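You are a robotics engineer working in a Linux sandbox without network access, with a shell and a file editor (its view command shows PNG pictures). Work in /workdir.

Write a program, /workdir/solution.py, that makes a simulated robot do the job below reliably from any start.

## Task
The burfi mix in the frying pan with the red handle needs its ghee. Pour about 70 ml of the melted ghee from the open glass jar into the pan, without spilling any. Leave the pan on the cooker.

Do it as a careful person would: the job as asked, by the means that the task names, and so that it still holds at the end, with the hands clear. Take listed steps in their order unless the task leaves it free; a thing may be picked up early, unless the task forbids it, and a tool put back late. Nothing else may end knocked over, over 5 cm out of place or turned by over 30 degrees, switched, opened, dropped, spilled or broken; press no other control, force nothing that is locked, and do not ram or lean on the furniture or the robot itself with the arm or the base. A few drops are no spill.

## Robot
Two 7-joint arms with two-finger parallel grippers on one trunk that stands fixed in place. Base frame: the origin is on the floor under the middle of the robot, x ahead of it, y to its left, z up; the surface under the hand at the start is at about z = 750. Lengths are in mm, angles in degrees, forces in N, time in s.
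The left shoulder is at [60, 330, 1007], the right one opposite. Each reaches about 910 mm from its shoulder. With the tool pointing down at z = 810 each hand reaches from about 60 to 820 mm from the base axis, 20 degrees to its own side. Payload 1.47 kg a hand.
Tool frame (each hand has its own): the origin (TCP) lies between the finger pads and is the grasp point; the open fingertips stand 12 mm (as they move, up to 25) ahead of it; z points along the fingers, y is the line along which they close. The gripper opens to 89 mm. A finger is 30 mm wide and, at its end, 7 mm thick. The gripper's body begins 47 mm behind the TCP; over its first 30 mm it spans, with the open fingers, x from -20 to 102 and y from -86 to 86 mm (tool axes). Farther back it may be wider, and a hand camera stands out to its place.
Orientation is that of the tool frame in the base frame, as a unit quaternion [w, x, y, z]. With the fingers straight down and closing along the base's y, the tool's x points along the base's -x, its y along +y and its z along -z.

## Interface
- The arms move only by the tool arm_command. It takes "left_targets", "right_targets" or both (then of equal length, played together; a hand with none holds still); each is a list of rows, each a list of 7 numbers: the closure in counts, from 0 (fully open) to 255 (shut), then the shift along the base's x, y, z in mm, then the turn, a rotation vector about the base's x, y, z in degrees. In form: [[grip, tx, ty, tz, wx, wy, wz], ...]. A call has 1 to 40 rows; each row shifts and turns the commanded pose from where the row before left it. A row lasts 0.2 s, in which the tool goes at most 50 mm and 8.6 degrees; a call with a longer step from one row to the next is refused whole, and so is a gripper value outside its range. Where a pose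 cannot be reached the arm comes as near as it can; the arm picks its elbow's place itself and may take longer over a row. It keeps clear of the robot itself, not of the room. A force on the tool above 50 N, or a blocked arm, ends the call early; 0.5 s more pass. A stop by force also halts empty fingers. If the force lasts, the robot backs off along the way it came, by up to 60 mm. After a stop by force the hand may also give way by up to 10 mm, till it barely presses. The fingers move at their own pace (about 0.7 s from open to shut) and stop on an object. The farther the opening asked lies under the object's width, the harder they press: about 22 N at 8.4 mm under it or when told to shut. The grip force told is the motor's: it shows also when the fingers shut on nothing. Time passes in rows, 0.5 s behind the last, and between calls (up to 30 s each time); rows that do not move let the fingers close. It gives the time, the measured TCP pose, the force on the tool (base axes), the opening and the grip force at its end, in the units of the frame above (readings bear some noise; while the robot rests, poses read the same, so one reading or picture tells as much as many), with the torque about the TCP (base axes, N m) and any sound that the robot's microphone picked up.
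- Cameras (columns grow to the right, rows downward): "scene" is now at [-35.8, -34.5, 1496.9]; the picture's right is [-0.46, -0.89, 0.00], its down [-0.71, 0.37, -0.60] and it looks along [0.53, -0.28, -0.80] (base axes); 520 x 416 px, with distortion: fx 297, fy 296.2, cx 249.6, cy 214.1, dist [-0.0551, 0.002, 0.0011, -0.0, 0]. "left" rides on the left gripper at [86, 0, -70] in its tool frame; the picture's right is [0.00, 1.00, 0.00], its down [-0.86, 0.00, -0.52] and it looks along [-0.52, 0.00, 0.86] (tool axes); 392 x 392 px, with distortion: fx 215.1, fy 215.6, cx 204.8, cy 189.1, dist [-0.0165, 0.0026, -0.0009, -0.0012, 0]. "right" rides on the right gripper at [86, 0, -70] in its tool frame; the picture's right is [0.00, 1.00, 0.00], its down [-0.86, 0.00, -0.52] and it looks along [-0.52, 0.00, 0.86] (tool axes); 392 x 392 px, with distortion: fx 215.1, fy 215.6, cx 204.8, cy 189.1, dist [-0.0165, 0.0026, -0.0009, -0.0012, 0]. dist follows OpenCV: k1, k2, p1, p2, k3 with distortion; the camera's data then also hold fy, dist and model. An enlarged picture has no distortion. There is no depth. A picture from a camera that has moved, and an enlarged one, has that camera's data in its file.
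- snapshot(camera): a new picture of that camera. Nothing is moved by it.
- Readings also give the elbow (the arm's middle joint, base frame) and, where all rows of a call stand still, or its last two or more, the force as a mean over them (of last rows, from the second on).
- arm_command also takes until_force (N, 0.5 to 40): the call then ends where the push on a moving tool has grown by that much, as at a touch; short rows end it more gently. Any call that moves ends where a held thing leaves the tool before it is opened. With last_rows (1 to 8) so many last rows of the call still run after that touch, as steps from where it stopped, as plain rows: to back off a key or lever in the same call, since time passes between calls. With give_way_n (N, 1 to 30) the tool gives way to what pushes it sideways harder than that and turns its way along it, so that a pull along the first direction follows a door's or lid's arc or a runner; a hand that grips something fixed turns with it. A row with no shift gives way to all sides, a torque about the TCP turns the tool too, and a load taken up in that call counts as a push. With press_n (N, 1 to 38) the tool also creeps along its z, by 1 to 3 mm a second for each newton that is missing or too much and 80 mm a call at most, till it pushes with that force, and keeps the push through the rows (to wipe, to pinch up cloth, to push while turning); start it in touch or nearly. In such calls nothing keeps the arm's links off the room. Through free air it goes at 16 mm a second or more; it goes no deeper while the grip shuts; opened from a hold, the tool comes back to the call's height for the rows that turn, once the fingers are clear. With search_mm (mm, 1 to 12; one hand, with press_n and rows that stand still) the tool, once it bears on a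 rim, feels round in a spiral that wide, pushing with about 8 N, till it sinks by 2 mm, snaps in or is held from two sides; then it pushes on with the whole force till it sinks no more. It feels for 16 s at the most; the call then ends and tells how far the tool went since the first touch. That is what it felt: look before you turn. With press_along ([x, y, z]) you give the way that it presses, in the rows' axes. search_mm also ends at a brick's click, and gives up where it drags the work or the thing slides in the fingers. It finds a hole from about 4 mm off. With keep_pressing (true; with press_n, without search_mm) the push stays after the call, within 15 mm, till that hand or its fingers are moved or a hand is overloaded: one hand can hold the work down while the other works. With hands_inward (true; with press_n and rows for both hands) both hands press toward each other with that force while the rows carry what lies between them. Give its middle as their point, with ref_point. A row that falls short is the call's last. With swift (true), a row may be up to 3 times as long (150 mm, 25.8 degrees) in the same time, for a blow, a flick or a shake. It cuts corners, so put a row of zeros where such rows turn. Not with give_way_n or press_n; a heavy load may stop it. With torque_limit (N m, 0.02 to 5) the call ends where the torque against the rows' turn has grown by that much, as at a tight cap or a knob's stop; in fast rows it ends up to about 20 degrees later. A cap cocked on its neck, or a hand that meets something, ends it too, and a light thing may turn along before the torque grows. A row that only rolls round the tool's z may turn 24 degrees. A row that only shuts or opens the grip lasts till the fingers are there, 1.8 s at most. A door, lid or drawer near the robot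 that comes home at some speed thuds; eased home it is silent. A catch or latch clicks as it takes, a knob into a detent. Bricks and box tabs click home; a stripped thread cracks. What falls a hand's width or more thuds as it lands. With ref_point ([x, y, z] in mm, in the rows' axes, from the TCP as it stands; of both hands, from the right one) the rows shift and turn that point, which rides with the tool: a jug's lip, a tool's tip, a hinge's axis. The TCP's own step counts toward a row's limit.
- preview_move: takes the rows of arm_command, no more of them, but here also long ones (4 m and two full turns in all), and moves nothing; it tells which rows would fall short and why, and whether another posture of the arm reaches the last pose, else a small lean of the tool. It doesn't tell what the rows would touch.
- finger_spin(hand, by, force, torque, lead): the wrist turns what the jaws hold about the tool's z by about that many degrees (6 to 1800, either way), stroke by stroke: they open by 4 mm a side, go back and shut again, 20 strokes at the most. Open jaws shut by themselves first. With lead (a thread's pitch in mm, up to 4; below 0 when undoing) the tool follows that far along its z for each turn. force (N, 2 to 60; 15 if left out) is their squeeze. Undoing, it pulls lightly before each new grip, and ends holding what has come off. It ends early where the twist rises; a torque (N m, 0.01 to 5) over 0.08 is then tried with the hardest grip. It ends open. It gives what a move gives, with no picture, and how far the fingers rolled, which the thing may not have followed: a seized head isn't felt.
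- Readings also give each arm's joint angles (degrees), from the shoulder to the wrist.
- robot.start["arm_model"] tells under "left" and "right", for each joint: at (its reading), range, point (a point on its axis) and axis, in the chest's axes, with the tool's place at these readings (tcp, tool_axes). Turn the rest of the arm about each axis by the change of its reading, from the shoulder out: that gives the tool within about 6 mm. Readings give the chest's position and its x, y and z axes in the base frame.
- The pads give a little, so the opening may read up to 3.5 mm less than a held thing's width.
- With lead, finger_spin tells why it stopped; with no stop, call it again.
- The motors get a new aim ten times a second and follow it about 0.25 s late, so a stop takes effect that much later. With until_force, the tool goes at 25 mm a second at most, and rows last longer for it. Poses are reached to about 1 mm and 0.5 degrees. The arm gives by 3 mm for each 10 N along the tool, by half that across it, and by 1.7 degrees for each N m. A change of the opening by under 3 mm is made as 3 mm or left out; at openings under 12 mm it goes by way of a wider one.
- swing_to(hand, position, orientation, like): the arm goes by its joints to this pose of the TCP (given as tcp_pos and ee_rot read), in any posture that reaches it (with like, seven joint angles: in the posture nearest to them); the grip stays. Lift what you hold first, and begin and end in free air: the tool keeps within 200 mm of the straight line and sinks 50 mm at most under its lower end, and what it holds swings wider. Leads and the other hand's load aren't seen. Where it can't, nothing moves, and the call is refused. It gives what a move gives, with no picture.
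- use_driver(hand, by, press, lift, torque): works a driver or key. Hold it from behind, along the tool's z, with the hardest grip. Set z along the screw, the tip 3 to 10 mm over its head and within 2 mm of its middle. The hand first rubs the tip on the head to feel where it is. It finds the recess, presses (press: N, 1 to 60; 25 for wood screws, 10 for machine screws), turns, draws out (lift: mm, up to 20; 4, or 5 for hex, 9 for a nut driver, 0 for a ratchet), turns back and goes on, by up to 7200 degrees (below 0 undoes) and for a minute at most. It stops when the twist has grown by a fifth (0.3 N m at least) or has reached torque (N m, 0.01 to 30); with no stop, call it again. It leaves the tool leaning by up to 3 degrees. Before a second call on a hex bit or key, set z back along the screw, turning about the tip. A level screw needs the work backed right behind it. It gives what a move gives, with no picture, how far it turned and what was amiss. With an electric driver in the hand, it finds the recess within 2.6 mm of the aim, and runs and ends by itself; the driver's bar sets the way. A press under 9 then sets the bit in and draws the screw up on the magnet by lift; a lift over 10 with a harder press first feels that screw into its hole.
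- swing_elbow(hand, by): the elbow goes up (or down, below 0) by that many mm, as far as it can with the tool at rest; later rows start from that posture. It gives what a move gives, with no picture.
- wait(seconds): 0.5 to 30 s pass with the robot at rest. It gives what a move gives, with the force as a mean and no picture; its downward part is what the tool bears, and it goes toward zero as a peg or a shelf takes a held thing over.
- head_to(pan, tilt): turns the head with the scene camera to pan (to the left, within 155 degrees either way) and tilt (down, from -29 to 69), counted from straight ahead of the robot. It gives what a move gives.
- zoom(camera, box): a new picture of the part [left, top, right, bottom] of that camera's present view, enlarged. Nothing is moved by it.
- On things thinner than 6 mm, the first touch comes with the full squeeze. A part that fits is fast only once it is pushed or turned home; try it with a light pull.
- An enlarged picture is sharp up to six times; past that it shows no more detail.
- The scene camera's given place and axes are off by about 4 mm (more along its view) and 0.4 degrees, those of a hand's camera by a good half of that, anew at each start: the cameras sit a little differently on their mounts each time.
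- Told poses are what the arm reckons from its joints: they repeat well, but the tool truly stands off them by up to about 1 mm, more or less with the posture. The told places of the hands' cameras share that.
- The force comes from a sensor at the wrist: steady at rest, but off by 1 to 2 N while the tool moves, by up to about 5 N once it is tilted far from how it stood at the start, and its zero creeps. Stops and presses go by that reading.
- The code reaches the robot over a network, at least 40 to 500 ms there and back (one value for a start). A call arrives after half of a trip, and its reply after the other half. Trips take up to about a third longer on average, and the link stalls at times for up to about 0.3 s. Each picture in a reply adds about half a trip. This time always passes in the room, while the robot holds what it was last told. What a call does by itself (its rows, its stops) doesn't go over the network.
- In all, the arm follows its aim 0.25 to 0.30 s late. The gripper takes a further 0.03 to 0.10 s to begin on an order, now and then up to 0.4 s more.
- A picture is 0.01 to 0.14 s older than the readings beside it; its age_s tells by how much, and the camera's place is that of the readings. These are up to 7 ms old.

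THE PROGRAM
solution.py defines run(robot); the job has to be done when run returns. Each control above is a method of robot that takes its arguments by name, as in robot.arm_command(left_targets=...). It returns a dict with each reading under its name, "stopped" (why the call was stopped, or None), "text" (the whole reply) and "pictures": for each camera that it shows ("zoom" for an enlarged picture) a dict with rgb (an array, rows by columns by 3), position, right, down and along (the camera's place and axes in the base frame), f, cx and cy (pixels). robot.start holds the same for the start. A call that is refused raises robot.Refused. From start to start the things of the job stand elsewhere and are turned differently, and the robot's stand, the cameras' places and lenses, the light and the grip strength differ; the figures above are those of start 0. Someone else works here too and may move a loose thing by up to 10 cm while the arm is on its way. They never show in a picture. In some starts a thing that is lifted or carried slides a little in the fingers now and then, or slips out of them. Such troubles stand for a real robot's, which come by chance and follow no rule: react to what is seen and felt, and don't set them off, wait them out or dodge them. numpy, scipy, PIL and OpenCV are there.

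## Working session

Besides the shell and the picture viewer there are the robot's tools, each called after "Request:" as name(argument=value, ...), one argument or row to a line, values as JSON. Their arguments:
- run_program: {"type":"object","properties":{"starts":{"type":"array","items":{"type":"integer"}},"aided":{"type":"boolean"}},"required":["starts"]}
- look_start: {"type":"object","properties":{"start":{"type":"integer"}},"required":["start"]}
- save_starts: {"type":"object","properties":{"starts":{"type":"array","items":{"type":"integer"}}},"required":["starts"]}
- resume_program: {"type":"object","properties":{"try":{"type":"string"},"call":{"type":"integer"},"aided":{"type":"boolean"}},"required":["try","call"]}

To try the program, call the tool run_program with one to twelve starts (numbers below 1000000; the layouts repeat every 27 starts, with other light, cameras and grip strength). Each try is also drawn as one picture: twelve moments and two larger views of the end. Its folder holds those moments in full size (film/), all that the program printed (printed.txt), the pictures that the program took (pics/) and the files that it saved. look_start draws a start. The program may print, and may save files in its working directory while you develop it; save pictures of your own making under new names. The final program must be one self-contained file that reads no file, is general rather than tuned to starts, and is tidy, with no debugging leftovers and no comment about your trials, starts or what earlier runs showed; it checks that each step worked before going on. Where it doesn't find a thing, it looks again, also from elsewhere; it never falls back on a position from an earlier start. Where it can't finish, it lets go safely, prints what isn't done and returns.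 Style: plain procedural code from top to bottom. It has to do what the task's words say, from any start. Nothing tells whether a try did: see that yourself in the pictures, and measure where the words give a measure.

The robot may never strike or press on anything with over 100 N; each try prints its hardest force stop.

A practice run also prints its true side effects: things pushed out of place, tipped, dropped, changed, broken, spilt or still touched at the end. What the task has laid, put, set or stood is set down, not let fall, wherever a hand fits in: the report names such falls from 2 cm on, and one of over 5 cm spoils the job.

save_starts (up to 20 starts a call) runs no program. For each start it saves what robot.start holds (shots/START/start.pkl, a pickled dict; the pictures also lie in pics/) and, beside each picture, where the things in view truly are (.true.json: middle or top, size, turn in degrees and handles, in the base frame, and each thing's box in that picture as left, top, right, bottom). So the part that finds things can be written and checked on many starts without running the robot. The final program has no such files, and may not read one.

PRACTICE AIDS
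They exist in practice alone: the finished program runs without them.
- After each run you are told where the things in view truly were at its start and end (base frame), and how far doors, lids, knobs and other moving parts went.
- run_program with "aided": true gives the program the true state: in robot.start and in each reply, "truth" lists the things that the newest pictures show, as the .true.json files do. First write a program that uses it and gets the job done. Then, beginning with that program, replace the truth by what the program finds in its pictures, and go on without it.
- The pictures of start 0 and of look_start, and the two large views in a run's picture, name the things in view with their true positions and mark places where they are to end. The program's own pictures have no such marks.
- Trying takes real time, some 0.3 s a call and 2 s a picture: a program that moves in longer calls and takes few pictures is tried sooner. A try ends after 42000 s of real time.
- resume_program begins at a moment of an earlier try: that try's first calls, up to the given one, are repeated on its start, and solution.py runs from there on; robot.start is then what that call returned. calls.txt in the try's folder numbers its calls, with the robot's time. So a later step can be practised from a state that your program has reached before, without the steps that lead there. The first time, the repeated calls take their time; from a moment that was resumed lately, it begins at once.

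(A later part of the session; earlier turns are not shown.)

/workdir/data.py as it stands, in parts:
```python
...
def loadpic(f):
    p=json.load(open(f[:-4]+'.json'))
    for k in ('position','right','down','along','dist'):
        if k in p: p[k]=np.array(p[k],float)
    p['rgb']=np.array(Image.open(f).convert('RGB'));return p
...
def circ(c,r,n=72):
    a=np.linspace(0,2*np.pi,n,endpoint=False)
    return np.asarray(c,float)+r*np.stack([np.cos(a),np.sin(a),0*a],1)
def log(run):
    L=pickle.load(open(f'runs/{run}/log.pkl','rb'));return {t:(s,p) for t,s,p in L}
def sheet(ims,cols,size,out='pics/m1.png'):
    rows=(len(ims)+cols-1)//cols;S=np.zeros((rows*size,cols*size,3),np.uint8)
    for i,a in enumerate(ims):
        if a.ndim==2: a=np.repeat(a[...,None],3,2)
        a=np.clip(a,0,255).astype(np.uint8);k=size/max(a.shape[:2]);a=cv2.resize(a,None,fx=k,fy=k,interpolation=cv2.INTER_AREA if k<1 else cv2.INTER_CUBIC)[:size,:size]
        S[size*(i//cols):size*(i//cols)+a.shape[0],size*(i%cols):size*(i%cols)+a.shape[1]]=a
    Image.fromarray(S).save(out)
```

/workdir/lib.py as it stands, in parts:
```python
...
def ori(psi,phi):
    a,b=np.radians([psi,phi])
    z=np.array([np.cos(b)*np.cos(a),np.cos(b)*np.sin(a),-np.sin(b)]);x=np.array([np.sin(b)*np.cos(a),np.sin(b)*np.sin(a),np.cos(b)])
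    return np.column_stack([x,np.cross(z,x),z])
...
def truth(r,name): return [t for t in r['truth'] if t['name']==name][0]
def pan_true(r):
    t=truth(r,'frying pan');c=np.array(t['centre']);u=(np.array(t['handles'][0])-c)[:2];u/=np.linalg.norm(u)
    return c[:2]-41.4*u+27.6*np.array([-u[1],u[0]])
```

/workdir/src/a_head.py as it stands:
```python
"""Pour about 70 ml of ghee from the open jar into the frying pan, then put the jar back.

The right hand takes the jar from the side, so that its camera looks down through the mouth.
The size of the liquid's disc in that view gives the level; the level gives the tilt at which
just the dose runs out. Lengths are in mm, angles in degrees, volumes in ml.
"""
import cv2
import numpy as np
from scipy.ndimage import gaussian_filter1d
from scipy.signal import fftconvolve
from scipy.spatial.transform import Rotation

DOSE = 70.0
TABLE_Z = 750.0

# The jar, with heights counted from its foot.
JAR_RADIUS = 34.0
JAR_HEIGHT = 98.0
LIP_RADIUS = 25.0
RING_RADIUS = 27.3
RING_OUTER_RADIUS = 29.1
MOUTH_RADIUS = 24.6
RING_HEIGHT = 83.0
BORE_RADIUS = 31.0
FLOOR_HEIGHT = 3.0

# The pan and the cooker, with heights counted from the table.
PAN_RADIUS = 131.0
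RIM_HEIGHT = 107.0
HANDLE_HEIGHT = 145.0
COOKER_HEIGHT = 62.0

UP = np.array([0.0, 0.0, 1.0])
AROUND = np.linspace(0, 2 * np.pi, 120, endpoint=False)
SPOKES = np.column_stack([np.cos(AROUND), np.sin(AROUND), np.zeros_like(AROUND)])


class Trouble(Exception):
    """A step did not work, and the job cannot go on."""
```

View /workdir/pics/m1.png

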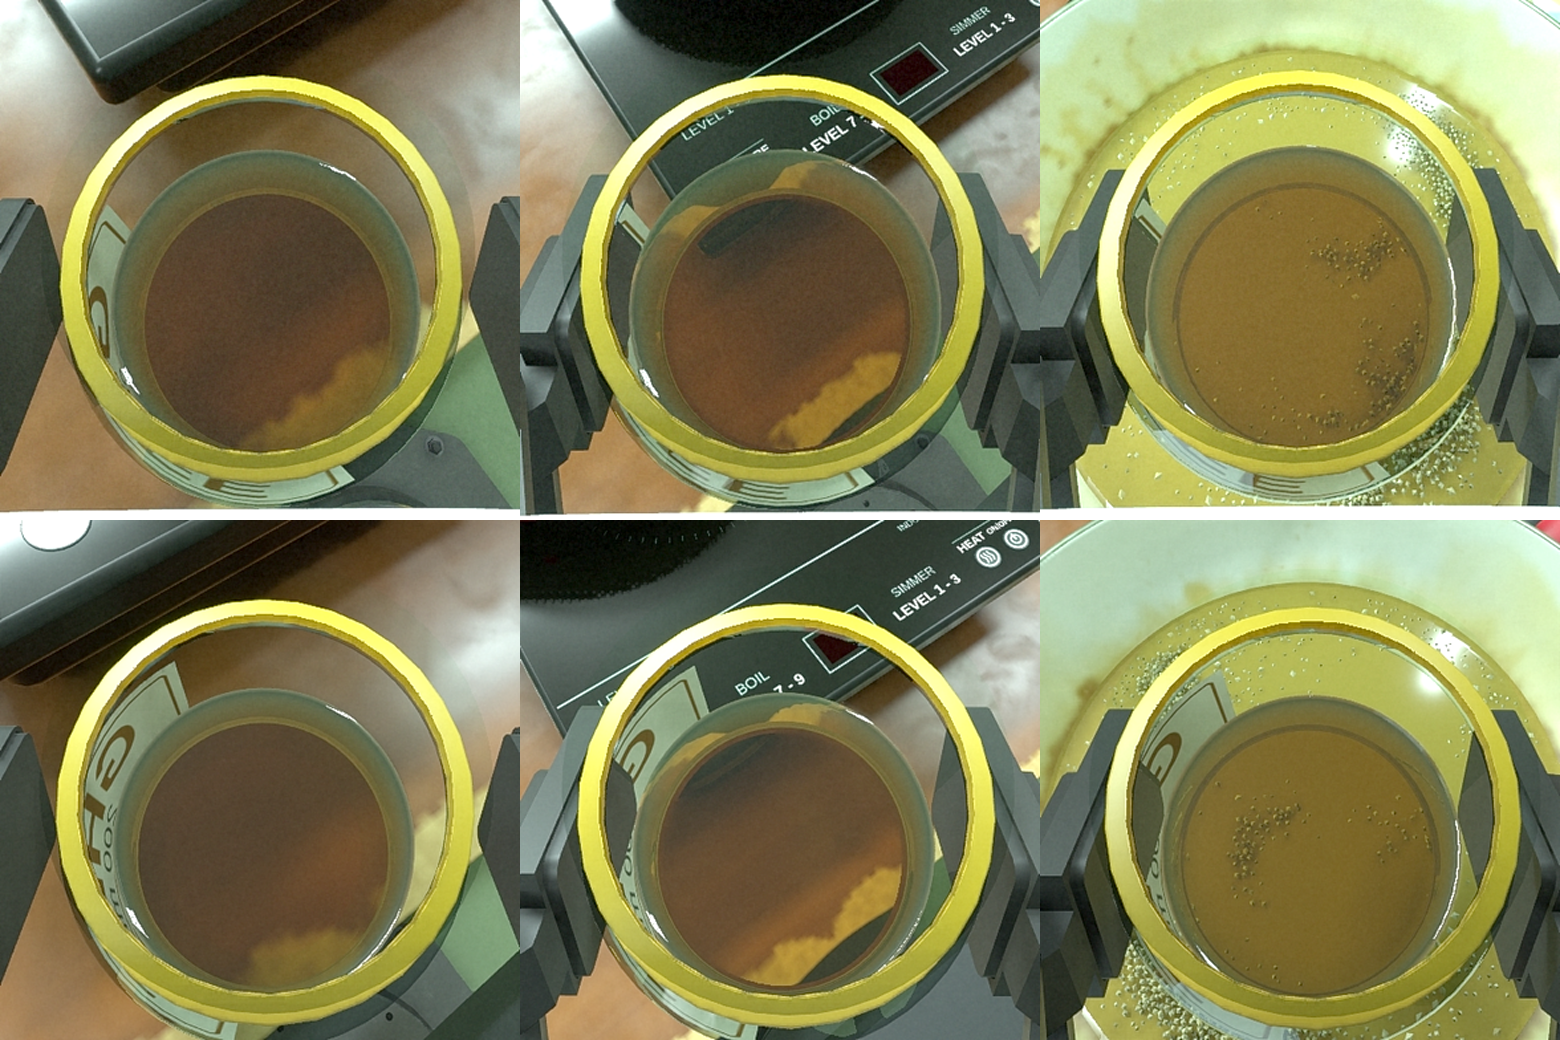

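```bash
cd /workdir && cat > src/b_see.py <<'EOF'


# ---------------------------------------------------------------- pictures

def project(picture, points):
    """Pixels (column, row) of points of the base frame."""
    ray = np.asarray(points, float) - picture["position"]
    depth = np.maximum(ray @ picture["along"], 1.0)
    x, y = ray @ picture["right"] / depth, ray @ picture["down"] / depth
    if picture.get("dist") is not None:
        k1, k2, p1, p2, k3 = picture["dist"]
        r2 = np.minimum(x * x + y * y, 2.5)
        gain = 1 + r2 * (k1 + r2 * (k2 + r2 * k3))
        x, y = (x * gain + 2 * p1 * x * y + p2 * (r2 + 2 * x * x),
                y * gain + 2 * p2 * x * y + p1 * (r2 + 2 * y * y))
    return np.stack([picture["cx"] + picture["f"] * x,
                     picture["cy"] + picture.get("fy", picture["f"]) * y], axis=-1)


def colours_at(picture, points):
    """Colours at a two-dimensional array of points; not a number where they are out of view."""
    pixels = project(picture, points).astype(np.float32)
    return cv2.remap(picture["rgb"].astype(np.float32), pixels[..., 0], pixels[..., 1],
                     cv2.INTER_LINEAR, borderValue=(np.nan,) * 3)


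def level_grid(centre, reach, step):
    """A square of points on the level plane through centre."""
    side = np.arange(-reach, reach + step / 2, step)
    x, y = np.meshgrid(side, side, indexing="ij")
    return centre + np.stack([x, y, np.zeros_like(x)], axis=-1)


def circle_mean(image, radius):
    """For each pixel, the image's mean on the circle of that radius around it."""
    side = np.arange(-int(radius) - 2, int(radius) + 3)
    kernel = np.maximum(1 - abs(np.hypot(*np.meshgrid(side, side)) - radius), 0)
    return fftconvolve(image.astype(float), kernel / kernel.sum(), mode="same")


def yellowness(colours):
    """About 0.6 on the jar's ring and under 0.3 on wood, in bright and in dim light."""
    red, green, blue = np.moveaxis(colours, -1, 0)
    return (np.minimum(red, green) - blue) / (np.maximum(red, green) + 20)


def radial_step(values, half):
    """Outer minus inner value, half samples to either side along each spoke."""
    padded = np.pad(values, [(0, 0), (half, half)] + [(0, 0)] * (values.ndim - 2), mode="edge")
    return padded[:, 2 * half:] - padded[:, :-2 * half]


def ring_edge(colours):
    """High at the ring's outer edge: a change of colour with yellow on its inner side."""
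    change = np.linalg.norm(radial_step(np.log(colours + 15), 3), axis=-1)
    yellow_inside = np.roll(yellowness(colours), 8, axis=1)
    return np.tanh(change / 0.8) * np.clip((yellow_inside - 0.25) / 0.2, 0, 1)


def ghee_edge(colours):
    """High where the dark liquid inside gives way to a lighter background outside."""
    shade = np.log(colours[..., 0] + colours[..., 1] + 20)
    return np.tanh(np.maximum(radial_step(shade, 4), -0.05) / 0.4)


def rim_edge(colours):
    """High where the pan's pale lining inside gives way to something darker outside."""
    shade = np.log(colours[..., 1] + 15)
    return np.tanh(np.maximum(-radial_step(shade, 2), -0.1) / 0.4)


def fit_circle(picture, edge, centre, smallest, largest, slack, step):
    """The level circle within slack of centre that has the most edge: centre, radius, score."""
    centre = np.array(centre, float)
    for slack, pitch in ((slack, max(slack / 10, step)), (max(slack / 8, 3 * step), step / 2)):
        pad = int(np.ceil(2 * slack / step)) + 10
        count = int((largest - smallest) / step) + 1
        radii = smallest + step * np.arange(-pad, count + pad)
        field = edge(colours_at(picture, centre + radii[:, None] * SPOKES[:, None]))
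        field = gaussian_filter1d(np.nan_to_num(field), max(0.5 * pitch / step, 1.0), axis=1)
        shifts = level_grid(np.zeros(3), slack, pitch).reshape(-1, 3)
        along = shifts @ SPOKES.T
        across2 = (shifts ** 2).sum(axis=1)[:, None] - along ** 2
        offsets = np.rint((along - across2 / (smallest + largest)) / step).astype(int)
        windows = np.lib.stride_tricks.sliding_window_view(field, count, axis=1)
        votes = windows[np.arange(len(SPOKES)), np.clip(offsets + pad, 0, 2 * pad)].mean(axis=1)
        shift, index = np.unravel_index(np.argmax(votes), votes.shape)
        centre += shifts[shift]
        radius, score = smallest + step * index, float(votes[shift, index])
        if 0 < index < count - 1:
            before, after = votes[shift, index - 1], votes[shift, index + 1]
            radius += step * (after - before) / (2 * (2 * score - before - after) + 1e-9)
        smallest, largest = radius - max(slack / 8, 4 * step), radius + max(slack / 8, 4 * step)
    return centre, radius, score


def at_true_size(picture, centre, radius, true_radius):
    """Where on its line of sight a circle of known size lies."""
    return picture["position"] + (centre - picture["position"]) * true_radius / radius


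def through_ring(picture, ring):
    """The picture with everything blanked that is not seen through the jar's mouth."""
    mouth = np.zeros(picture["rgb"].shape[:2], np.uint8)
    cv2.fillPoly(mouth, [np.rint(project(picture, ring + MOUTH_RADIUS * SPOKES)).astype(np.int32)], 1)
    return {**picture, "rgb": np.where(mouth[..., None] > 0, picture["rgb"], np.nan)}
EOF
python3 - <<'EOF'
s=open('/workdir/src/a_head.py').read()
s=s.replace("from scipy.spatial.transform import Rotation","from scipy.ndimage import gaussian_filter1d\nfrom scipy.signal import fftconvolve\nfrom scipy.spatial.transform import Rotation")
s=s.replace("RING_TUBE = 1.7\n","RING_OUTER_RADIUS = 29.1\nMOUTH_RADIUS = 24.6\n")
open('/workdir/src/a_head.py','w').write(s)
EOF
cat > thand.py <<'EOF'
from data import *
exec(open('src/a_head.py').read()+open('src/b_see.py').read())
import time
items=[]
for run,ns in (('008_start2',('009','020','058','063','068')),('006_start1',('013','024','126'))):
    for n in ns: items.append((run+n,loadpic(f'runs/{run}/pics/{n}_zoom.png')))
for run in ('010_start0','011_start9','011_start16','011_start25'):
    L=log(run)
    for t in ('open_36','lifted_36','above_36','low_36'): items.append((run+t,L[t][1]))
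ims=[]
def floor_edge(c):
    return np.tanh(np.linalg.norm(radial_step(np.log(c+10),3),axis=-1)/0.3)
for name,p in items:
    z=np.cross(p['right'],[0,0,1.]);psi=np.degrees(np.arctan2(-z[1],-z[0]));R=ori(psi,31)
    tcp=p['position']-R@np.array([86,0,-70.]);near=tcp+3*R[:,2]+[0,0,31]
    c,r,s=fit_circle(p,ring_edge,near,26,33,8,0.08)
    ring=at_true_size(p,c,r,RING_OUTER_RADIUS)
    q=through_ring(p,ring)
    d,dr,ds=fit_circle(q,ghee_edge,ring-[0,0,55],24,39,4,0.1)
    disc=at_true_size(p,d,dr,BORE_RADIUS)
    fc,fr,fs=fit_circle(q,floor_edge,ring-[0,0,80],26,35,2,0.1)
    print('%-22s ring r%.2f s%.2f'%(name,r,s),ori(psi,90).T@(ring-near)*[-1,1,-1],'| disc s%.2f'%ds,ori(psi,90).T@(disc-ring)*[-1,1,-1]+[0,0,83],'| floor r%.2f s%.2f'%(fr,fs),(ori(psi,90).T@(fc-ring)*[-1,1,-1])[:2])
    im=p['rgb'].copy()
    for cc,rr in ((c,r),(d,dr)):
        for u,v in project(p,circ(cc,rr,36)): cv2.circle(im,(int(round(u)),int(round(v))),1,(255,0,255),-1)
    ims.append(im)
sheet([ims[i] for i in (1,2,4,6,7,11,15,23)],4,392)
EOF
python3 thand.py
```

```text
008_start2009          ring r29.94 s0.71 [2.75 1.02 2.25] | disc s0.49 [-0.01  0.14 35.42] | floor r33.16 s0.83 [-1.17  0.13]
008_start2020          ring r29.90 s0.63 [3.04 1.11 2.14] | disc s0.55 [ 0.17 -0.18 36.03] | floor r33.56 s0.63 [-0.45  0.49]
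008_start2058          ring r27.02 s0.64 [ 1.9   1.34 -6.2 ] | disc s0.53 [ 2.09 -0.19 38.66] | floor r33.88 s0.72 [0.21 0.24]
008_start2063          ring r26.99 s0.68 [ 1.8   1.4  -6.27] | disc s0.54 [ 2.26 -0.16 38.86] | floor r33.93 s0.71 [0.24 0.08]
008_start2068          ring r27.04 s0.65 [ 1.98  1.39 -6.13] | disc s0.50 [ 2.09 -0.34 37.81] | floor r34.52 s0.56 [0.44 0.14]
006_start1013          ring r29.24 s0.77 [ 4.4  -1.65  0.4 ] | disc s0.59 [ 0.21 -0.1  13.76] | floor r33.27 s0.90 [-0.77 -0.16]
006_start1024          ring r29.29 s0.73 [ 3.96 -2.46  0.52] | disc s0.50 [ 0.15 -0.32 37.36] | floor r33.43 s0.73 [-1.25 -0.83]
006_start1126          ring r28.43 s0.54 [ 6.2  -1.18 -1.91] | disc s0.81 [-1.21 -0.23 27.88] | floor r32.43 s0.89 [-2.47 -0.33]
010_start0open_36      ring r28.91 s0.76 [-1.64 -2.39 -0.53] | disc s0.45 [ 0.12 -0.18 16.31] | floor r33.86 s0.66 [-1.59 -0.44]
010_start0lifted_36    ring r28.92 s0.78 [-2.13 -1.13 -0.5 ] | disc s0.44 [-0.2   0.29 16.1 ] | floor r33.83 s0.69 [-1.98  0.2 ]
010_start0above_36     ring r28.98 s0.59 [-2.63 -1.38 -0.34] | disc s0.45 [-0.67 -0.1  46.24] | floor r34.06 s0.50 [-2.26  0.01]
010_start0low_36       ring r28.87 s0.64 [-1.79 -1.24 -0.63] | disc s0.45 [-0.16  0.03 46.39] | floor r33.94 s0.43 [-1.84  0.08]
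011_start9open_36      ring r27.99 s0.75 [ 1.58  1.2  -3.19] | disc s0.43 [-0.02  0.07 38.13] | floor r33.24 s0.76 [-1.27  0.15]
011_start9lifted_36    ring r27.96 s0.77 [ 1.68  1.76 -3.29] | disc s0.46 [ 0.6  -0.18 38.85] | floor r33.17 s0.62 [-1.07  0.04]
011_start9above_36     ring r27.97 s0.64 [ 1.21  1.29 -3.23] | disc s0.49 [-0.24 -0.21 38.18] | floor r33.49 s0.63 [-1.63 -0.17]
011_start9low_36       ring r28.01 s0.70 [ 1.29  1.27 -3.14] | disc s0.56 [-0.45 -0.22 38.44] | floor r34.54 s0.56 [-2.19 -0.21]
011_start16open_36     ring r29.35 s0.73 [-0.8   0.4   0.67] | disc s0.55 [-0.14 -0.16 14.15] | floor r33.36 s0.74 [-1.58 -0.01]
011_start16lifted_36   ring r29.36 s0.78 [-1.6   0.51  0.7 ] | disc s0.50 [-0.86 -0.49 13.71] | floor r33.34 s0.75 [-2.24 -0.46]
011_start16above_36    ring r26.55 s0.67 [-4.    1.22 -7.72] | disc s0.37 [ 1.5  -0.28 46.63] | floor r35.30 s0.40 [-1.44  0.11]
011_start16low_36      ring r29.32 s0.66 [-1.58 -0.11  0.61] | disc s0.47 [-0.69 -0.4  38.76] | floor r33.42 s0.48 [-2.03 -1.03]
011_start25open_36     ring r29.15 s0.59 [-0.22  0.22  0.13] | disc s0.36 [ 0.38 -0.09 42.36] | floor r33.42 s0.48 [-1.55 -0.23]
011_start25lifted_36   ring r29.24 s0.69 [-0.39  0.06  0.39] | disc s0.34 [ 0.77  0.05 42.13] | floor r31.96 s0.42 [-2.01  1.22]
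011_start25above_36    ring r27.77 s0.50 [-1.4   1.95 -3.84] | disc s0.41 [ 0.47 -1.54 46.08] | floor r34.66 s0.38 [-1.76 -1.17]
011_start25low_36      ring r27.83 s0.49 [-0.85  1.67 -3.68] | disc s0.43 [-0.21 -1.21 46.17] | floor r34.60 s0.33 [-1.95 -0.75]
```

View /workdir/pics/m1.png

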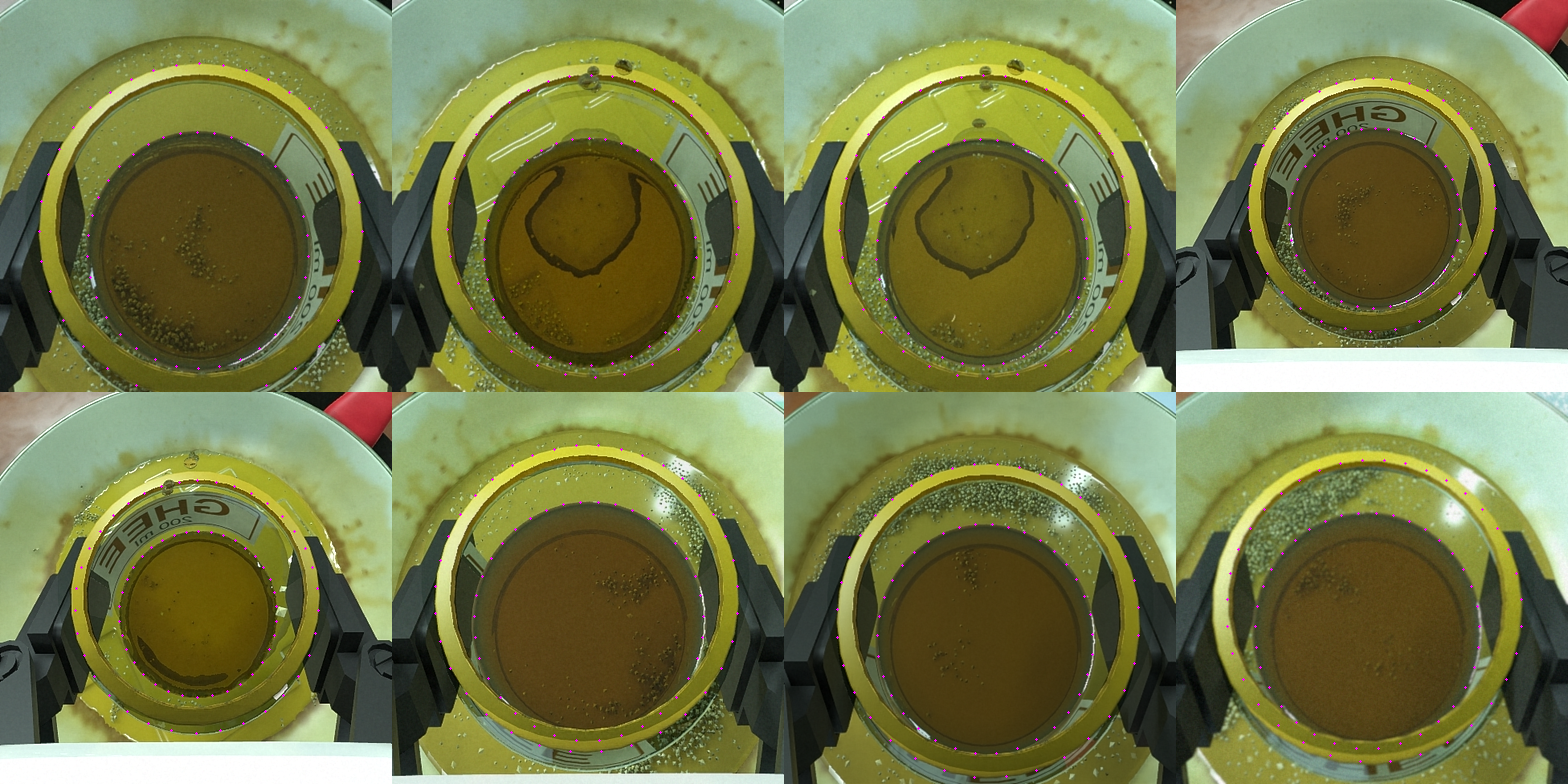

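```bash
cd /workdir && cat > tside.py <<'EOF'
from data import *
exec(open('src/a_head.py').read()+open('src/b_see.py').read())
ims=[]
for n,tcp in (('022',[542.1,-140.4,923.1]),('070',[541.0,-140.8,923.1])):
    p=loadpic(f'runs/008_start2/pics/{n}_zoom.png');R=ori(-30,31)
    foot=np.array(tcp)+3*R[:,2]-[0,0,52]
    v=foot-p['position'];v[2]=0;D=np.linalg.norm(v);v/=D;side=np.cross(v,[0,0,1.])
    print('cam above foot',(p['position']-foot)[2],'dist',D)
    u=np.arange(-45,45,0.115);h=np.arange(105,-15,-0.115)
    P=foot+u[None,:,None]*side+h[:,None,None]*UP
    im=np.nan_to_num(colours_at(p,P));im=np.clip((im/255)**0.7*330,0,255).astype(np.uint8).copy()
    for hh in range(-10,101,10):
        y=int((105-hh)/0.115);cv2.line(im,(0,y),(40,y),(255,0,255),1);cv2.putText(im,str(hh),(2,y-3),0,.5,(255,0,255));cv2.line(im,(385,y),(397,y),(255,0,255),1)
    for uu in range(-40,41,10):
        x=int((uu+45)/0.115);cv2.line(im,(x,im.shape[0]-25),(x,im.shape[0]),(255,0,255),1);cv2.putText(im,str(uu),(x+2,im.shape[0]-5),0,.5,(255,0,255))
    ims.append(im)
Image.fromarray(np.hstack(ims)).save('pics/m1.png')
EOF
python3 tside.py
```

```text
cam above foot 142.24511422473006 dist 325.83156450717064
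cam above foot 142.14511422473015 dist 326.59431663887005
```

View /workdir/pics/m1.png

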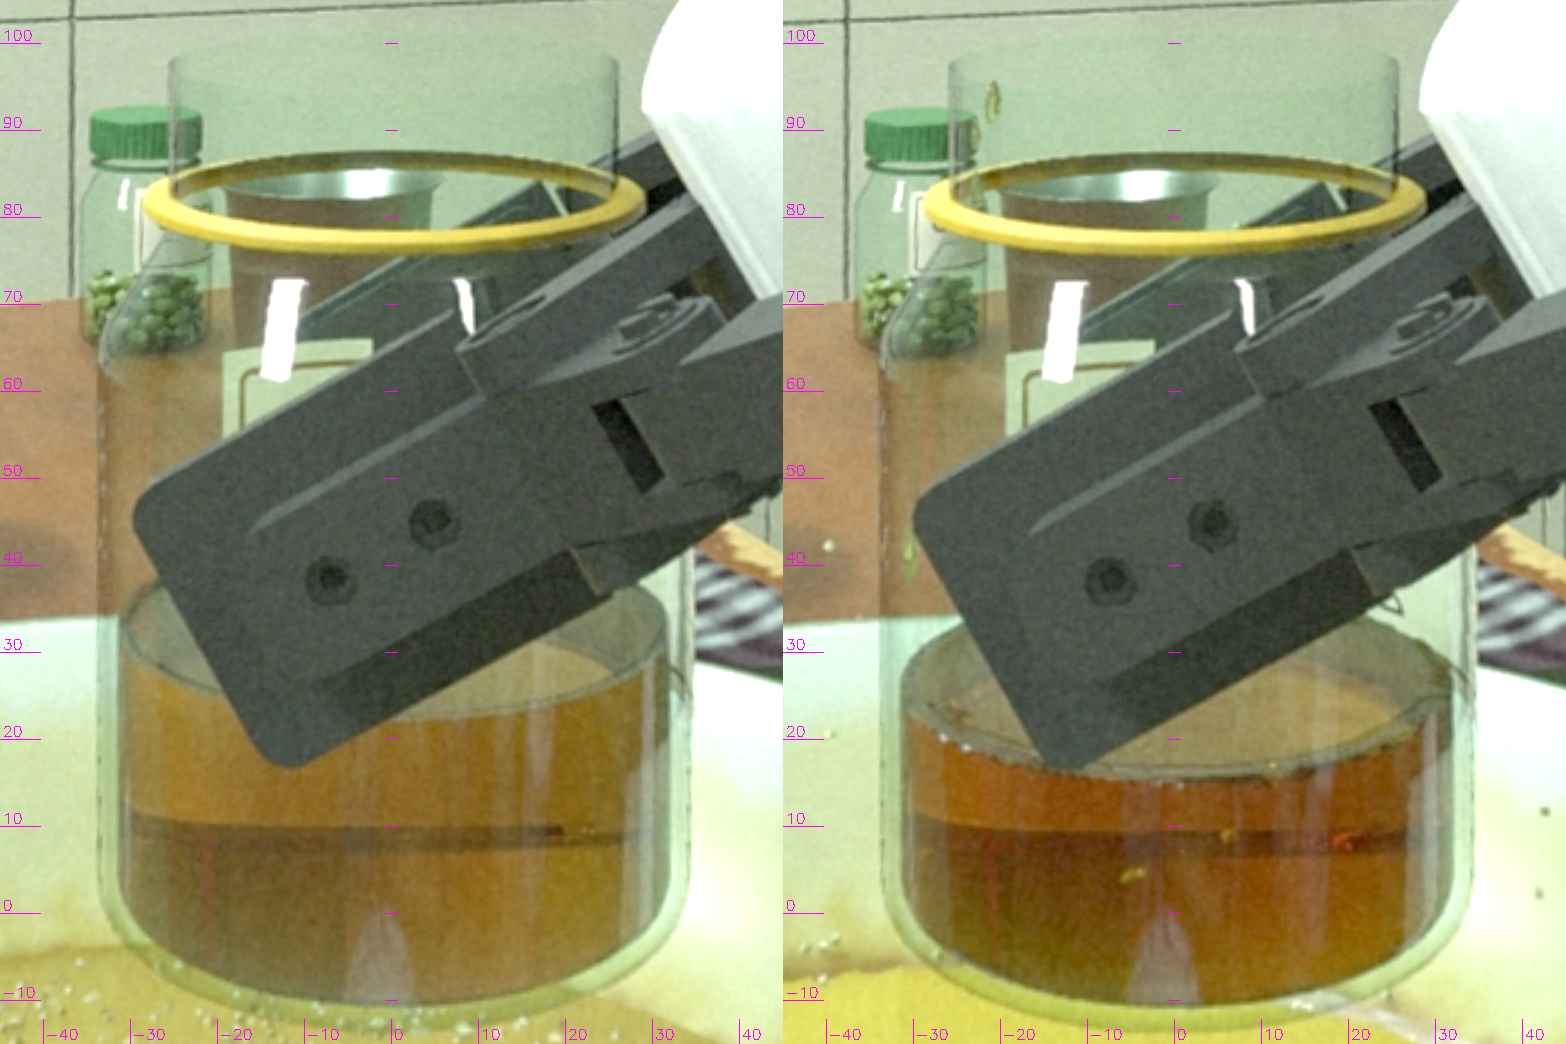

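```bash
cd /workdir && cat > src/a_head.py <<'EOF'
"""Pour about 70 ml of ghee from the open jar into the frying pan, then put the jar back.

The right hand takes the jar from the side, so that its camera looks down through the mouth.
The size of the liquid's disc in that view gives the level, and the level gives the tilt at
which just the dose runs out. Lengths are in mm, angles in degrees, volumes in ml.
A pose is a pair of a position and a rotation. The jar's own pose is that of the yellow ring
on its neck, with z along its axis and x toward the side that pours.
"""
import cv2
import numpy as np
from scipy.ndimage import gaussian_filter1d
from scipy.signal import fftconvolve
from scipy.spatial.distance import cdist
from scipy.spatial.transform import Rotation

DOSE = 70.0
DOSE_MARGIN = 12.0
TABLE_Z = 750.0

# The jar, with heights counted from its foot.
JAR_RADIUS = 34.0
JAR_HEIGHT = 98.0
FLOOR_HEIGHT = 3.7
SHOULDER_HEIGHT = 66.0
NECK_HEIGHT = 79.0
BORE_RADIUS = 31.5
NECK_RADIUS = 23.5
RING_HEIGHT = 83.0
RING_RADIUS = 27.3
RING_OUTER_RADIUS = 28.85
ML_PER_MM = np.pi * BORE_RADIUS ** 2 / 1000
LIP_HEAD = 3.2  # how deep the ghee stands over the lip when the flow has died down

# The pan and the cooker.
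PAN_RADIUS = 131.0
RIM_Z = TABLE_Z + 107
HANDLE_Z = TABLE_Z + 132
COOKER_Z = TABLE_Z + 62

# The hand and its ways.
OPEN, SHUT = 0, 255
ROW_TIME = 0.2
GRASP_PITCH = 31.0
GRASP_HEIGHT = 53.0
PALM_MARGIN = 5.5  # how far the TCP stays short of the jar's axis
STANDOFF = 70.0
HOVER = 90.0
RING_Z = TABLE_Z + RING_HEIGHT
CARRY_RING_Z = RING_Z + 170
POUR_HEADINGS = (-65, -55, -75, -45, -30)
HOLD_TIME = 3.0
RIGHT_SHOULDER = np.array([60.0, -330.0])
LEFT_PARK = np.array([330.0, 520.0, 1150.0])
READY_POSITION = np.array([380.0, -100.0, 1050.0])
READY_POSTURE = [65, 10, 0, 130, -50, 65, 140]
SEARCH_SPOTS = [(x, y) for x in (330, 570) for y in (60, -180, 300, -420)]
# Half of the open hand's outline from above: ahead of the jar's axis, and to its side.
HAND_OUTLINE = [(24, 45), (24, 58), (0, 66), (-25, 78), (-50, 88), (-80, 88), (-110, 88), (-140, 88)]

UP = np.array([0.0, 0.0, 1.0])
AROUND = np.linspace(0, 2 * np.pi, 120, endpoint=False)
SPOKES = np.column_stack([np.cos(AROUND), np.sin(AROUND), np.zeros_like(AROUND)])


class Trouble(Exception):
    """A step did not work."""
EOF
python3 - <<'EOF'
s=open('/workdir/src/b_see.py').read()
s=s.replace('''    """High at the ring's outer edge: a change of colour with yellow on its inner side."""
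    change = np.linalg.norm(radial_step(np.log(colours + 15), 3), axis=-1)
    yellow_inside = np.roll(yellowness(colours), 8, axis=1)
    return np.tanh(change / 0.8) * np.clip((yellow_inside - 0.25) / 0.2, 0, 1)
''','''    """High at the outer edge of a yellow band about 30 samples wide."""
    change = np.tanh(np.linalg.norm(radial_step(np.log(colours + 15), 3), axis=-1) / 0.8)
    yellow = np.clip((yellowness(colours) - 0.25) / 0.2, 0, 1)
    inner_edge = np.max([np.roll(change, width, axis=1) for width in range(24, 38, 2)], axis=0)
    return np.sqrt(change * inner_edge) * np.minimum(np.roll(yellow, 8, axis=1), np.roll(yellow, 18, axis=1))
''')
s=s.replace("pad = int(np.ceil(2 * slack / step)) + 10","pad = int(np.ceil(2 * slack / step)) + 40")
s=s.replace("ring + MOUTH_RADIUS * SPOKES","ring + (NECK_RADIUS + 1) * SPOKES").replace("""    cv2.fillPoly(mouth, [np.rint(project(picture, ring + (NECK_RADIUS + 1) * SPOKES)).astype(np.int32)], 1)
""","""    outline = project(picture, ring + (NECK_RADIUS + 1) * SPOKES)
    cv2.fillPoly(mouth, [np.rint(outline).astype(np.int32)], 1)
""")
s+='''

def snapshot(robot, camera):
    return robot.snapshot(camera=camera)["pictures"][camera]


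def close_up(robot, camera, point, reach):
    """An enlarged picture of what lies within reach of point, or the whole view."""
    picture = snapshot(robot, camera)
    size = np.array(picture["rgb"].shape[1::-1])
    depth = max((point - picture["position"]) @ picture["along"], 1.0)
    half = reach * picture["f"] / depth * size / size[1]
    if (2 * half >= size).any():
        return picture
    middle = np.clip(project(picture, point), half, size - half)
    box = [int(value) for value in (*(middle - half), *(middle + half))]
    return robot.zoom(camera=camera, box=box)["pictures"]["zoom"]


# ---------------------------------------------------------------- finding things

def find_jar(picture, near, reach):
    """The middle of the ring of the jar that stands on the table, or None."""
    grid = level_grid(np.array([*near[:2], RING_Z]), reach + JAR_RADIUS, 1.0)
    yellow = gaussian_filter(np.nan_to_num(yellowness(colours_at(picture, grid))), 0.7)
    thin_lines = white_tophat(yellow, footprint=np.hypot(*np.mgrid[-4:5, -4:5]) < 4.5)
    votes = circle_mean(np.clip((thin_lines - 0.03) / 0.12, 0, 1), RING_RADIUS)
    best = np.unravel_index(np.argmax(votes), votes.shape)
    if votes[best] < 0.55:
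        return None
    return fit_circle(picture, ring_edge, grid[best], 26, 32, 3, 0.1)[0]


def find_pan(picture, near, reach):
    """The middle of the pan's rim, or None."""
    step = 3.0
    grid = level_grid(np.array([*near[:2], RIM_Z]), reach + PAN_RADIUS + 15, step)
    red, green, blue = np.moveaxis(colours_at(picture, grid), -1, 0)
    pale = (green > 0.85 * red) & (green > blue + 4) & (green > 60)
    votes = circle_mean(pale, (PAN_RADIUS - 8) / step) - circle_mean(pale, (PAN_RADIUS + 8) / step)
    best = np.unravel_index(np.argmax(votes), votes.shape)
    centre, _, score = fit_circle(picture, rim_edge, grid[best], PAN_RADIUS - 7, PAN_RADIUS + 7, 15, 1.0)
    return centre if score > PAN_SCORE else None


def find_red_handle(picture, pan):
    """Points of the red handle of the pan; there are none if it does not show."""
    grid = level_grid(np.array([*pan[:2], HANDLE_Z]), 2.3 * PAN_RADIUS, 4.0)
    red, green, blue = np.moveaxis(colours_at(picture, grid), -1, 0)
    is_red = (red > 2.2 * green + 8) & (red > 50) & (blue > 0.75 * green)
    return grid[is_red & (np.linalg.norm(grid - pan, axis=-1) > PAN_RADIUS)]


def find_cooker(picture, pan):
    """Points of the black cooker around the pan: dark both at its top and at its foot."""
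    grid = level_grid(np.array([*pan[:2], COOKER_Z]), 3 * PAN_RADIUS, 5.0)
    solid = np.ones(grid.shape[:2], bool)
    for points in (grid, grid - (COOKER_Z - TABLE_Z) * UP):
        red, green, _ = np.moveaxis(colours_at(picture, points), -1, 0)
        solid &= (red < 1.1 * green + 4) & (green < 70)
    solid |= np.linalg.norm((grid - pan)[..., :2], axis=-1) < PAN_RADIUS + 10
    labels, _ = label(binary_opening(solid, np.ones((3, 3))))
    return grid[labels == labels[len(grid) // 2, len(grid) // 2]]


def find_held_ring(picture, near):
    """The middle of the ring of the jar in the hand, or None."""
    centre, radius, score = fit_circle(picture, ring_edge, near, 22, 35, 12, 0.1)
    return at_true_size(picture, centre, radius, RING_OUTER_RADIUS) if score > RING_SCORE else None


def find_surface(picture, ring):
    """The middle of the ghee's surface, seen through the mouth against a light ground, or None."""
    centre, radius, score = fit_circle(through_ring(picture, ring), ghee_edge, ring - 55 * UP, 26, 41, 7, 0.1)
    return at_true_size(picture, centre, radius, BORE_RADIUS) if score > SURFACE_SCORE else None
'''
open('/workdir/src/b_see.py','w').write(s)
s=open('/workdir/src/a_head.py').read()
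s=s.replace("from scipy.ndimage import gaussian_filter1d","from scipy.ndimage import binary_opening, gaussian_filter, gaussian_filter1d, label, white_tophat")
s=s.replace("UP = np.array","# The least share of a circle that has to show as an edge.\nPAN_SCORE = 0.2\nRING_SCORE = 0.3\nSURFACE_SCORE = 0.25\n\nUP = np.array")
open('/workdir/src/a_head.py','w').write(s)
EOF
cat > thand.py <<'EOF'
from data import *
exec(open('src/a_head.py').read()+open('src/b_see.py').read())
import time,os
SC=[];_f=fit_circle
def fit_circle(*a):
    r=_f(*a);SC.append(r);return r
items=[]
for run,ns in (('008_start2',('009','020','058','063','068')),('006_start1',('013','024','126'))):
    for n in ns: items.append((run+n,loadpic(f'runs/{run}/pics/{n}_zoom.png')))
for run in ('010_start0','011_start9','011_start16','011_start25'):
    L=log(run)
    for t in ('lifted_36','above_36','low_36'): items.append((run+t,L[t][1]))
for name,p in items:
    z=np.cross(p['right'],[0,0,1.]);psi=np.degrees(np.arctan2(-z[1],-z[0]));R=ori(psi,31)
    tcp=p['position']-R@np.array([86,0,-70.]);near=tcp+3*R[:,2]+[0,0,31];t0=time.time()
    ring=find_held_ring(p,near);disc=find_surface(p,ring)
    F=lambda v:ori(psi,90).T@v*[-1,1,-1]
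    print('%-22s s%.2f'%(name,SC[-2][2]),F(ring-near),'| s%.2f'%SC[-1][2],F(disc-ring)[:2],'V %.1f'%(((disc-ring)[2]+83-FLOOR_HEIGHT)*ML_PER_MM),round(time.time()-t0,2))
ims=[]
for run in ('010_start0','011_start9','011_start16','011_start25','011_start7','011_start11','011_start14','011_start22'):
    L=log(run);P=pan_true(L['start'][0]);o=run;J=np.r_[truth(L['start'][0],'ghee jar')['centre'][:2],833]
    for t in ('scene_raw','scene2_raw','above_raw','low_raw'):
        c=find_pan(L[t][1],P+[40,-30],130);o+=' | %s r%.0f s%.2f'%((SC[-1][0][:2]-P).round(),SC[-1][1],SC[-1][2])
    for t in ('scene_185','hover_raw','pre_raw','open_raw'):
        c=find_jar(L[t][1],J+[20,20,0],130);o+=' %s'%(None if c is None else (c-J)[:2].round(1))
    print(o)
    p=L['scene_raw'][1];c=find_pan(p,P,130);im=cv2.resize(p['rgb'],None,fx=2,fy=2)
    for pts,col in ((find_cooker(p,c),(0,255,255)),(find_red_handle(p,c),(255,0,255))):
        for u,v in project(p,pts): cv2.circle(im,(int(2*u),int(2*v)),0,col,-1)
    u,v=(2*project(p,c-[60,-60,40])).astype(int);ims.append(im[max(0,v-195):v+195,max(0,u-195):u+195])
sheet(ims,4,390)
EOF
python3 thand.py
```

```text
008_start2009          s0.69 [2.79 1.01 2.84] | s0.49 [-0.31  0.16] V 90.5 0.11
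008_start2020          s0.64 [3.15 1.13 2.74] | s0.56 [-0.18 -0.15] V 92.6 0.05
008_start2058          s0.62 [3.63 1.16 2.66] | s0.74 [0.18 0.09] V 75.0 0.05
008_start2063          s0.60 [3.58 1.13 2.62] | s0.75 [0.26 0.19] V 75.5 0.06
008_start2068          s0.61 [3.52 1.22 2.58] | s0.64 [ 0.16 -0.18] V 71.2 0.04
006_start1013          s0.79 [ 4.49 -1.65  1.03] | s0.59 [-0.1  -0.12] V 21.9 0.04
006_start1024          s0.73 [ 4.04 -2.43  1.1 ] | s0.51 [-0.25 -0.29] V 96.1 0.04
006_start1126          s0.67 [ 4.62 -1.57  1.07] | s0.81 [0.11 0.1 ] V 59.2 0.04
010_start0lifted_36    s0.78 [-1.98 -1.19  0.22] | s0.45 [-0.71  0.32] V 28.7 0.05
010_start0above_36     s0.68 [-2.52 -1.38  0.26] | s0.45 [-0.99 -0.05] V 125.4 0.04
010_start0low_36       s0.70 [-1.67 -1.21 -0.03] | s0.45 [-0.53  0.05] V 125.7 0.04
011_start9lifted_36    s0.78 [ 1.82  1.77 -2.61] | s0.48 [-0.01 -0.17] V 100.6 0.05
011_start9above_36     s0.71 [ 1.32  1.27 -2.6 ] | s0.49 [-0.7  -0.22] V 98.9 0.05
011_start9low_36       s0.75 [ 1.42  1.24 -2.5 ] | s0.56 [-0.84 -0.16] V 99.7 0.05
011_start16lifted_36   s0.79 [-1.48  0.49  1.34] | s0.50 [-1.26 -0.45] V 21.8 0.05
011_start16above_36    s0.69 [-1.63  1.04  1.2 ] | s0.49 [-0.71 -0.18] V 101.5 0.05
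011_start16low_36      s0.72 [-1.39 -0.09  1.24] | s0.49 [-1.21 -0.44] V 101.3 0.05
011_start25lifted_36   s0.71 [-0.25  0.09  1.03] | s0.34 [0.39 0.01] V 112.0 0.04
011_start25above_36    s0.63 [-0.82  0.26  0.88] | s0.44 [-0.18  0.06] V 112.3 0.04
011_start25low_36      s0.63 [-0.86  0.28  0.92] | s0.45 [-0.45  0.09] V 112.7 0.05
010_start0 | [-4.  6.] r131 s0.68 | [-2.  6.] r132 s0.44 | [ 2. -2.] r130 s0.37 | [2. 0.] r130 s0.41 [-3.7  3.1] [1.9 0.1] [ 1.2 -0.1] [ 2.  -1.1]
011_start9 | [-2. -8.] r131 s0.54 | [-2. -8.] r131 s0.41 | [0. 0.] r129 s0.34 | [0. 0.] r128 s0.38 [-4.3 -7.6] [-1.8 -0.1] [-3.5  0.5] [-1.6 -0.4]
011_start16 | [16. -1.] r135 s0.62 | [14. -1.] r134 s0.44 | [ 2. -3.] r132 s0.41 | [ 0. -3.] r133 s0.48 [ 6.6 -0.6] [ 1.1 -0.4] [ 1.  -1.1] [ 0.3 -0.4]
011_start25 | [12. -1.] r134 s0.66 | [10. -0.] r133 s0.47 | [ 3. -0.] r131 s0.32 | [ 2. -2.] r131 s0.39 [3.9 2.7] [1.1 0.1] [1.  0.2] [ 0.5 -0.3]
011_start7 | [2. 0.] r132 s0.58 | [4. 1.] r133 s0.43 | [-2. -2.] r133 s0.42 | [-1. -1.] r134 s0.40 [-0.2 -2.2] [-0.4 -0.7] [-0.4 -0.6] [-0.4 -0.7]
011_start11 | [7. 6.] r131 s0.70 | [6. 5.] r131 s0.53 | [ 0. -2.] r131 s0.62 | [ 0. -1.] r132 s0.58 [4.3 3.9] [-0.2  0.2] [-0.2  0.2] [-0.2  0.2]
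011_start14 | [11. -4.] r131 s0.63 | [11. -4.] r131 s0.47 | [0. 0.] r132 s0.39 | [0. 0.] r133 s0.41 [ 6.2 -8.7] [-1.7  1.1] [-1.6  1.2] [-1.9  1.4]
011_start22 | [4. 0.] r133 s0.70 | [4. 0.] r133 s0.47 | [4. 0.] r130 s0.63 | [ 4. -0.] r130 s0.50 [0.2 1.3] [1.2 2.9] [1.2 2.9] [1.2 3. ]
```

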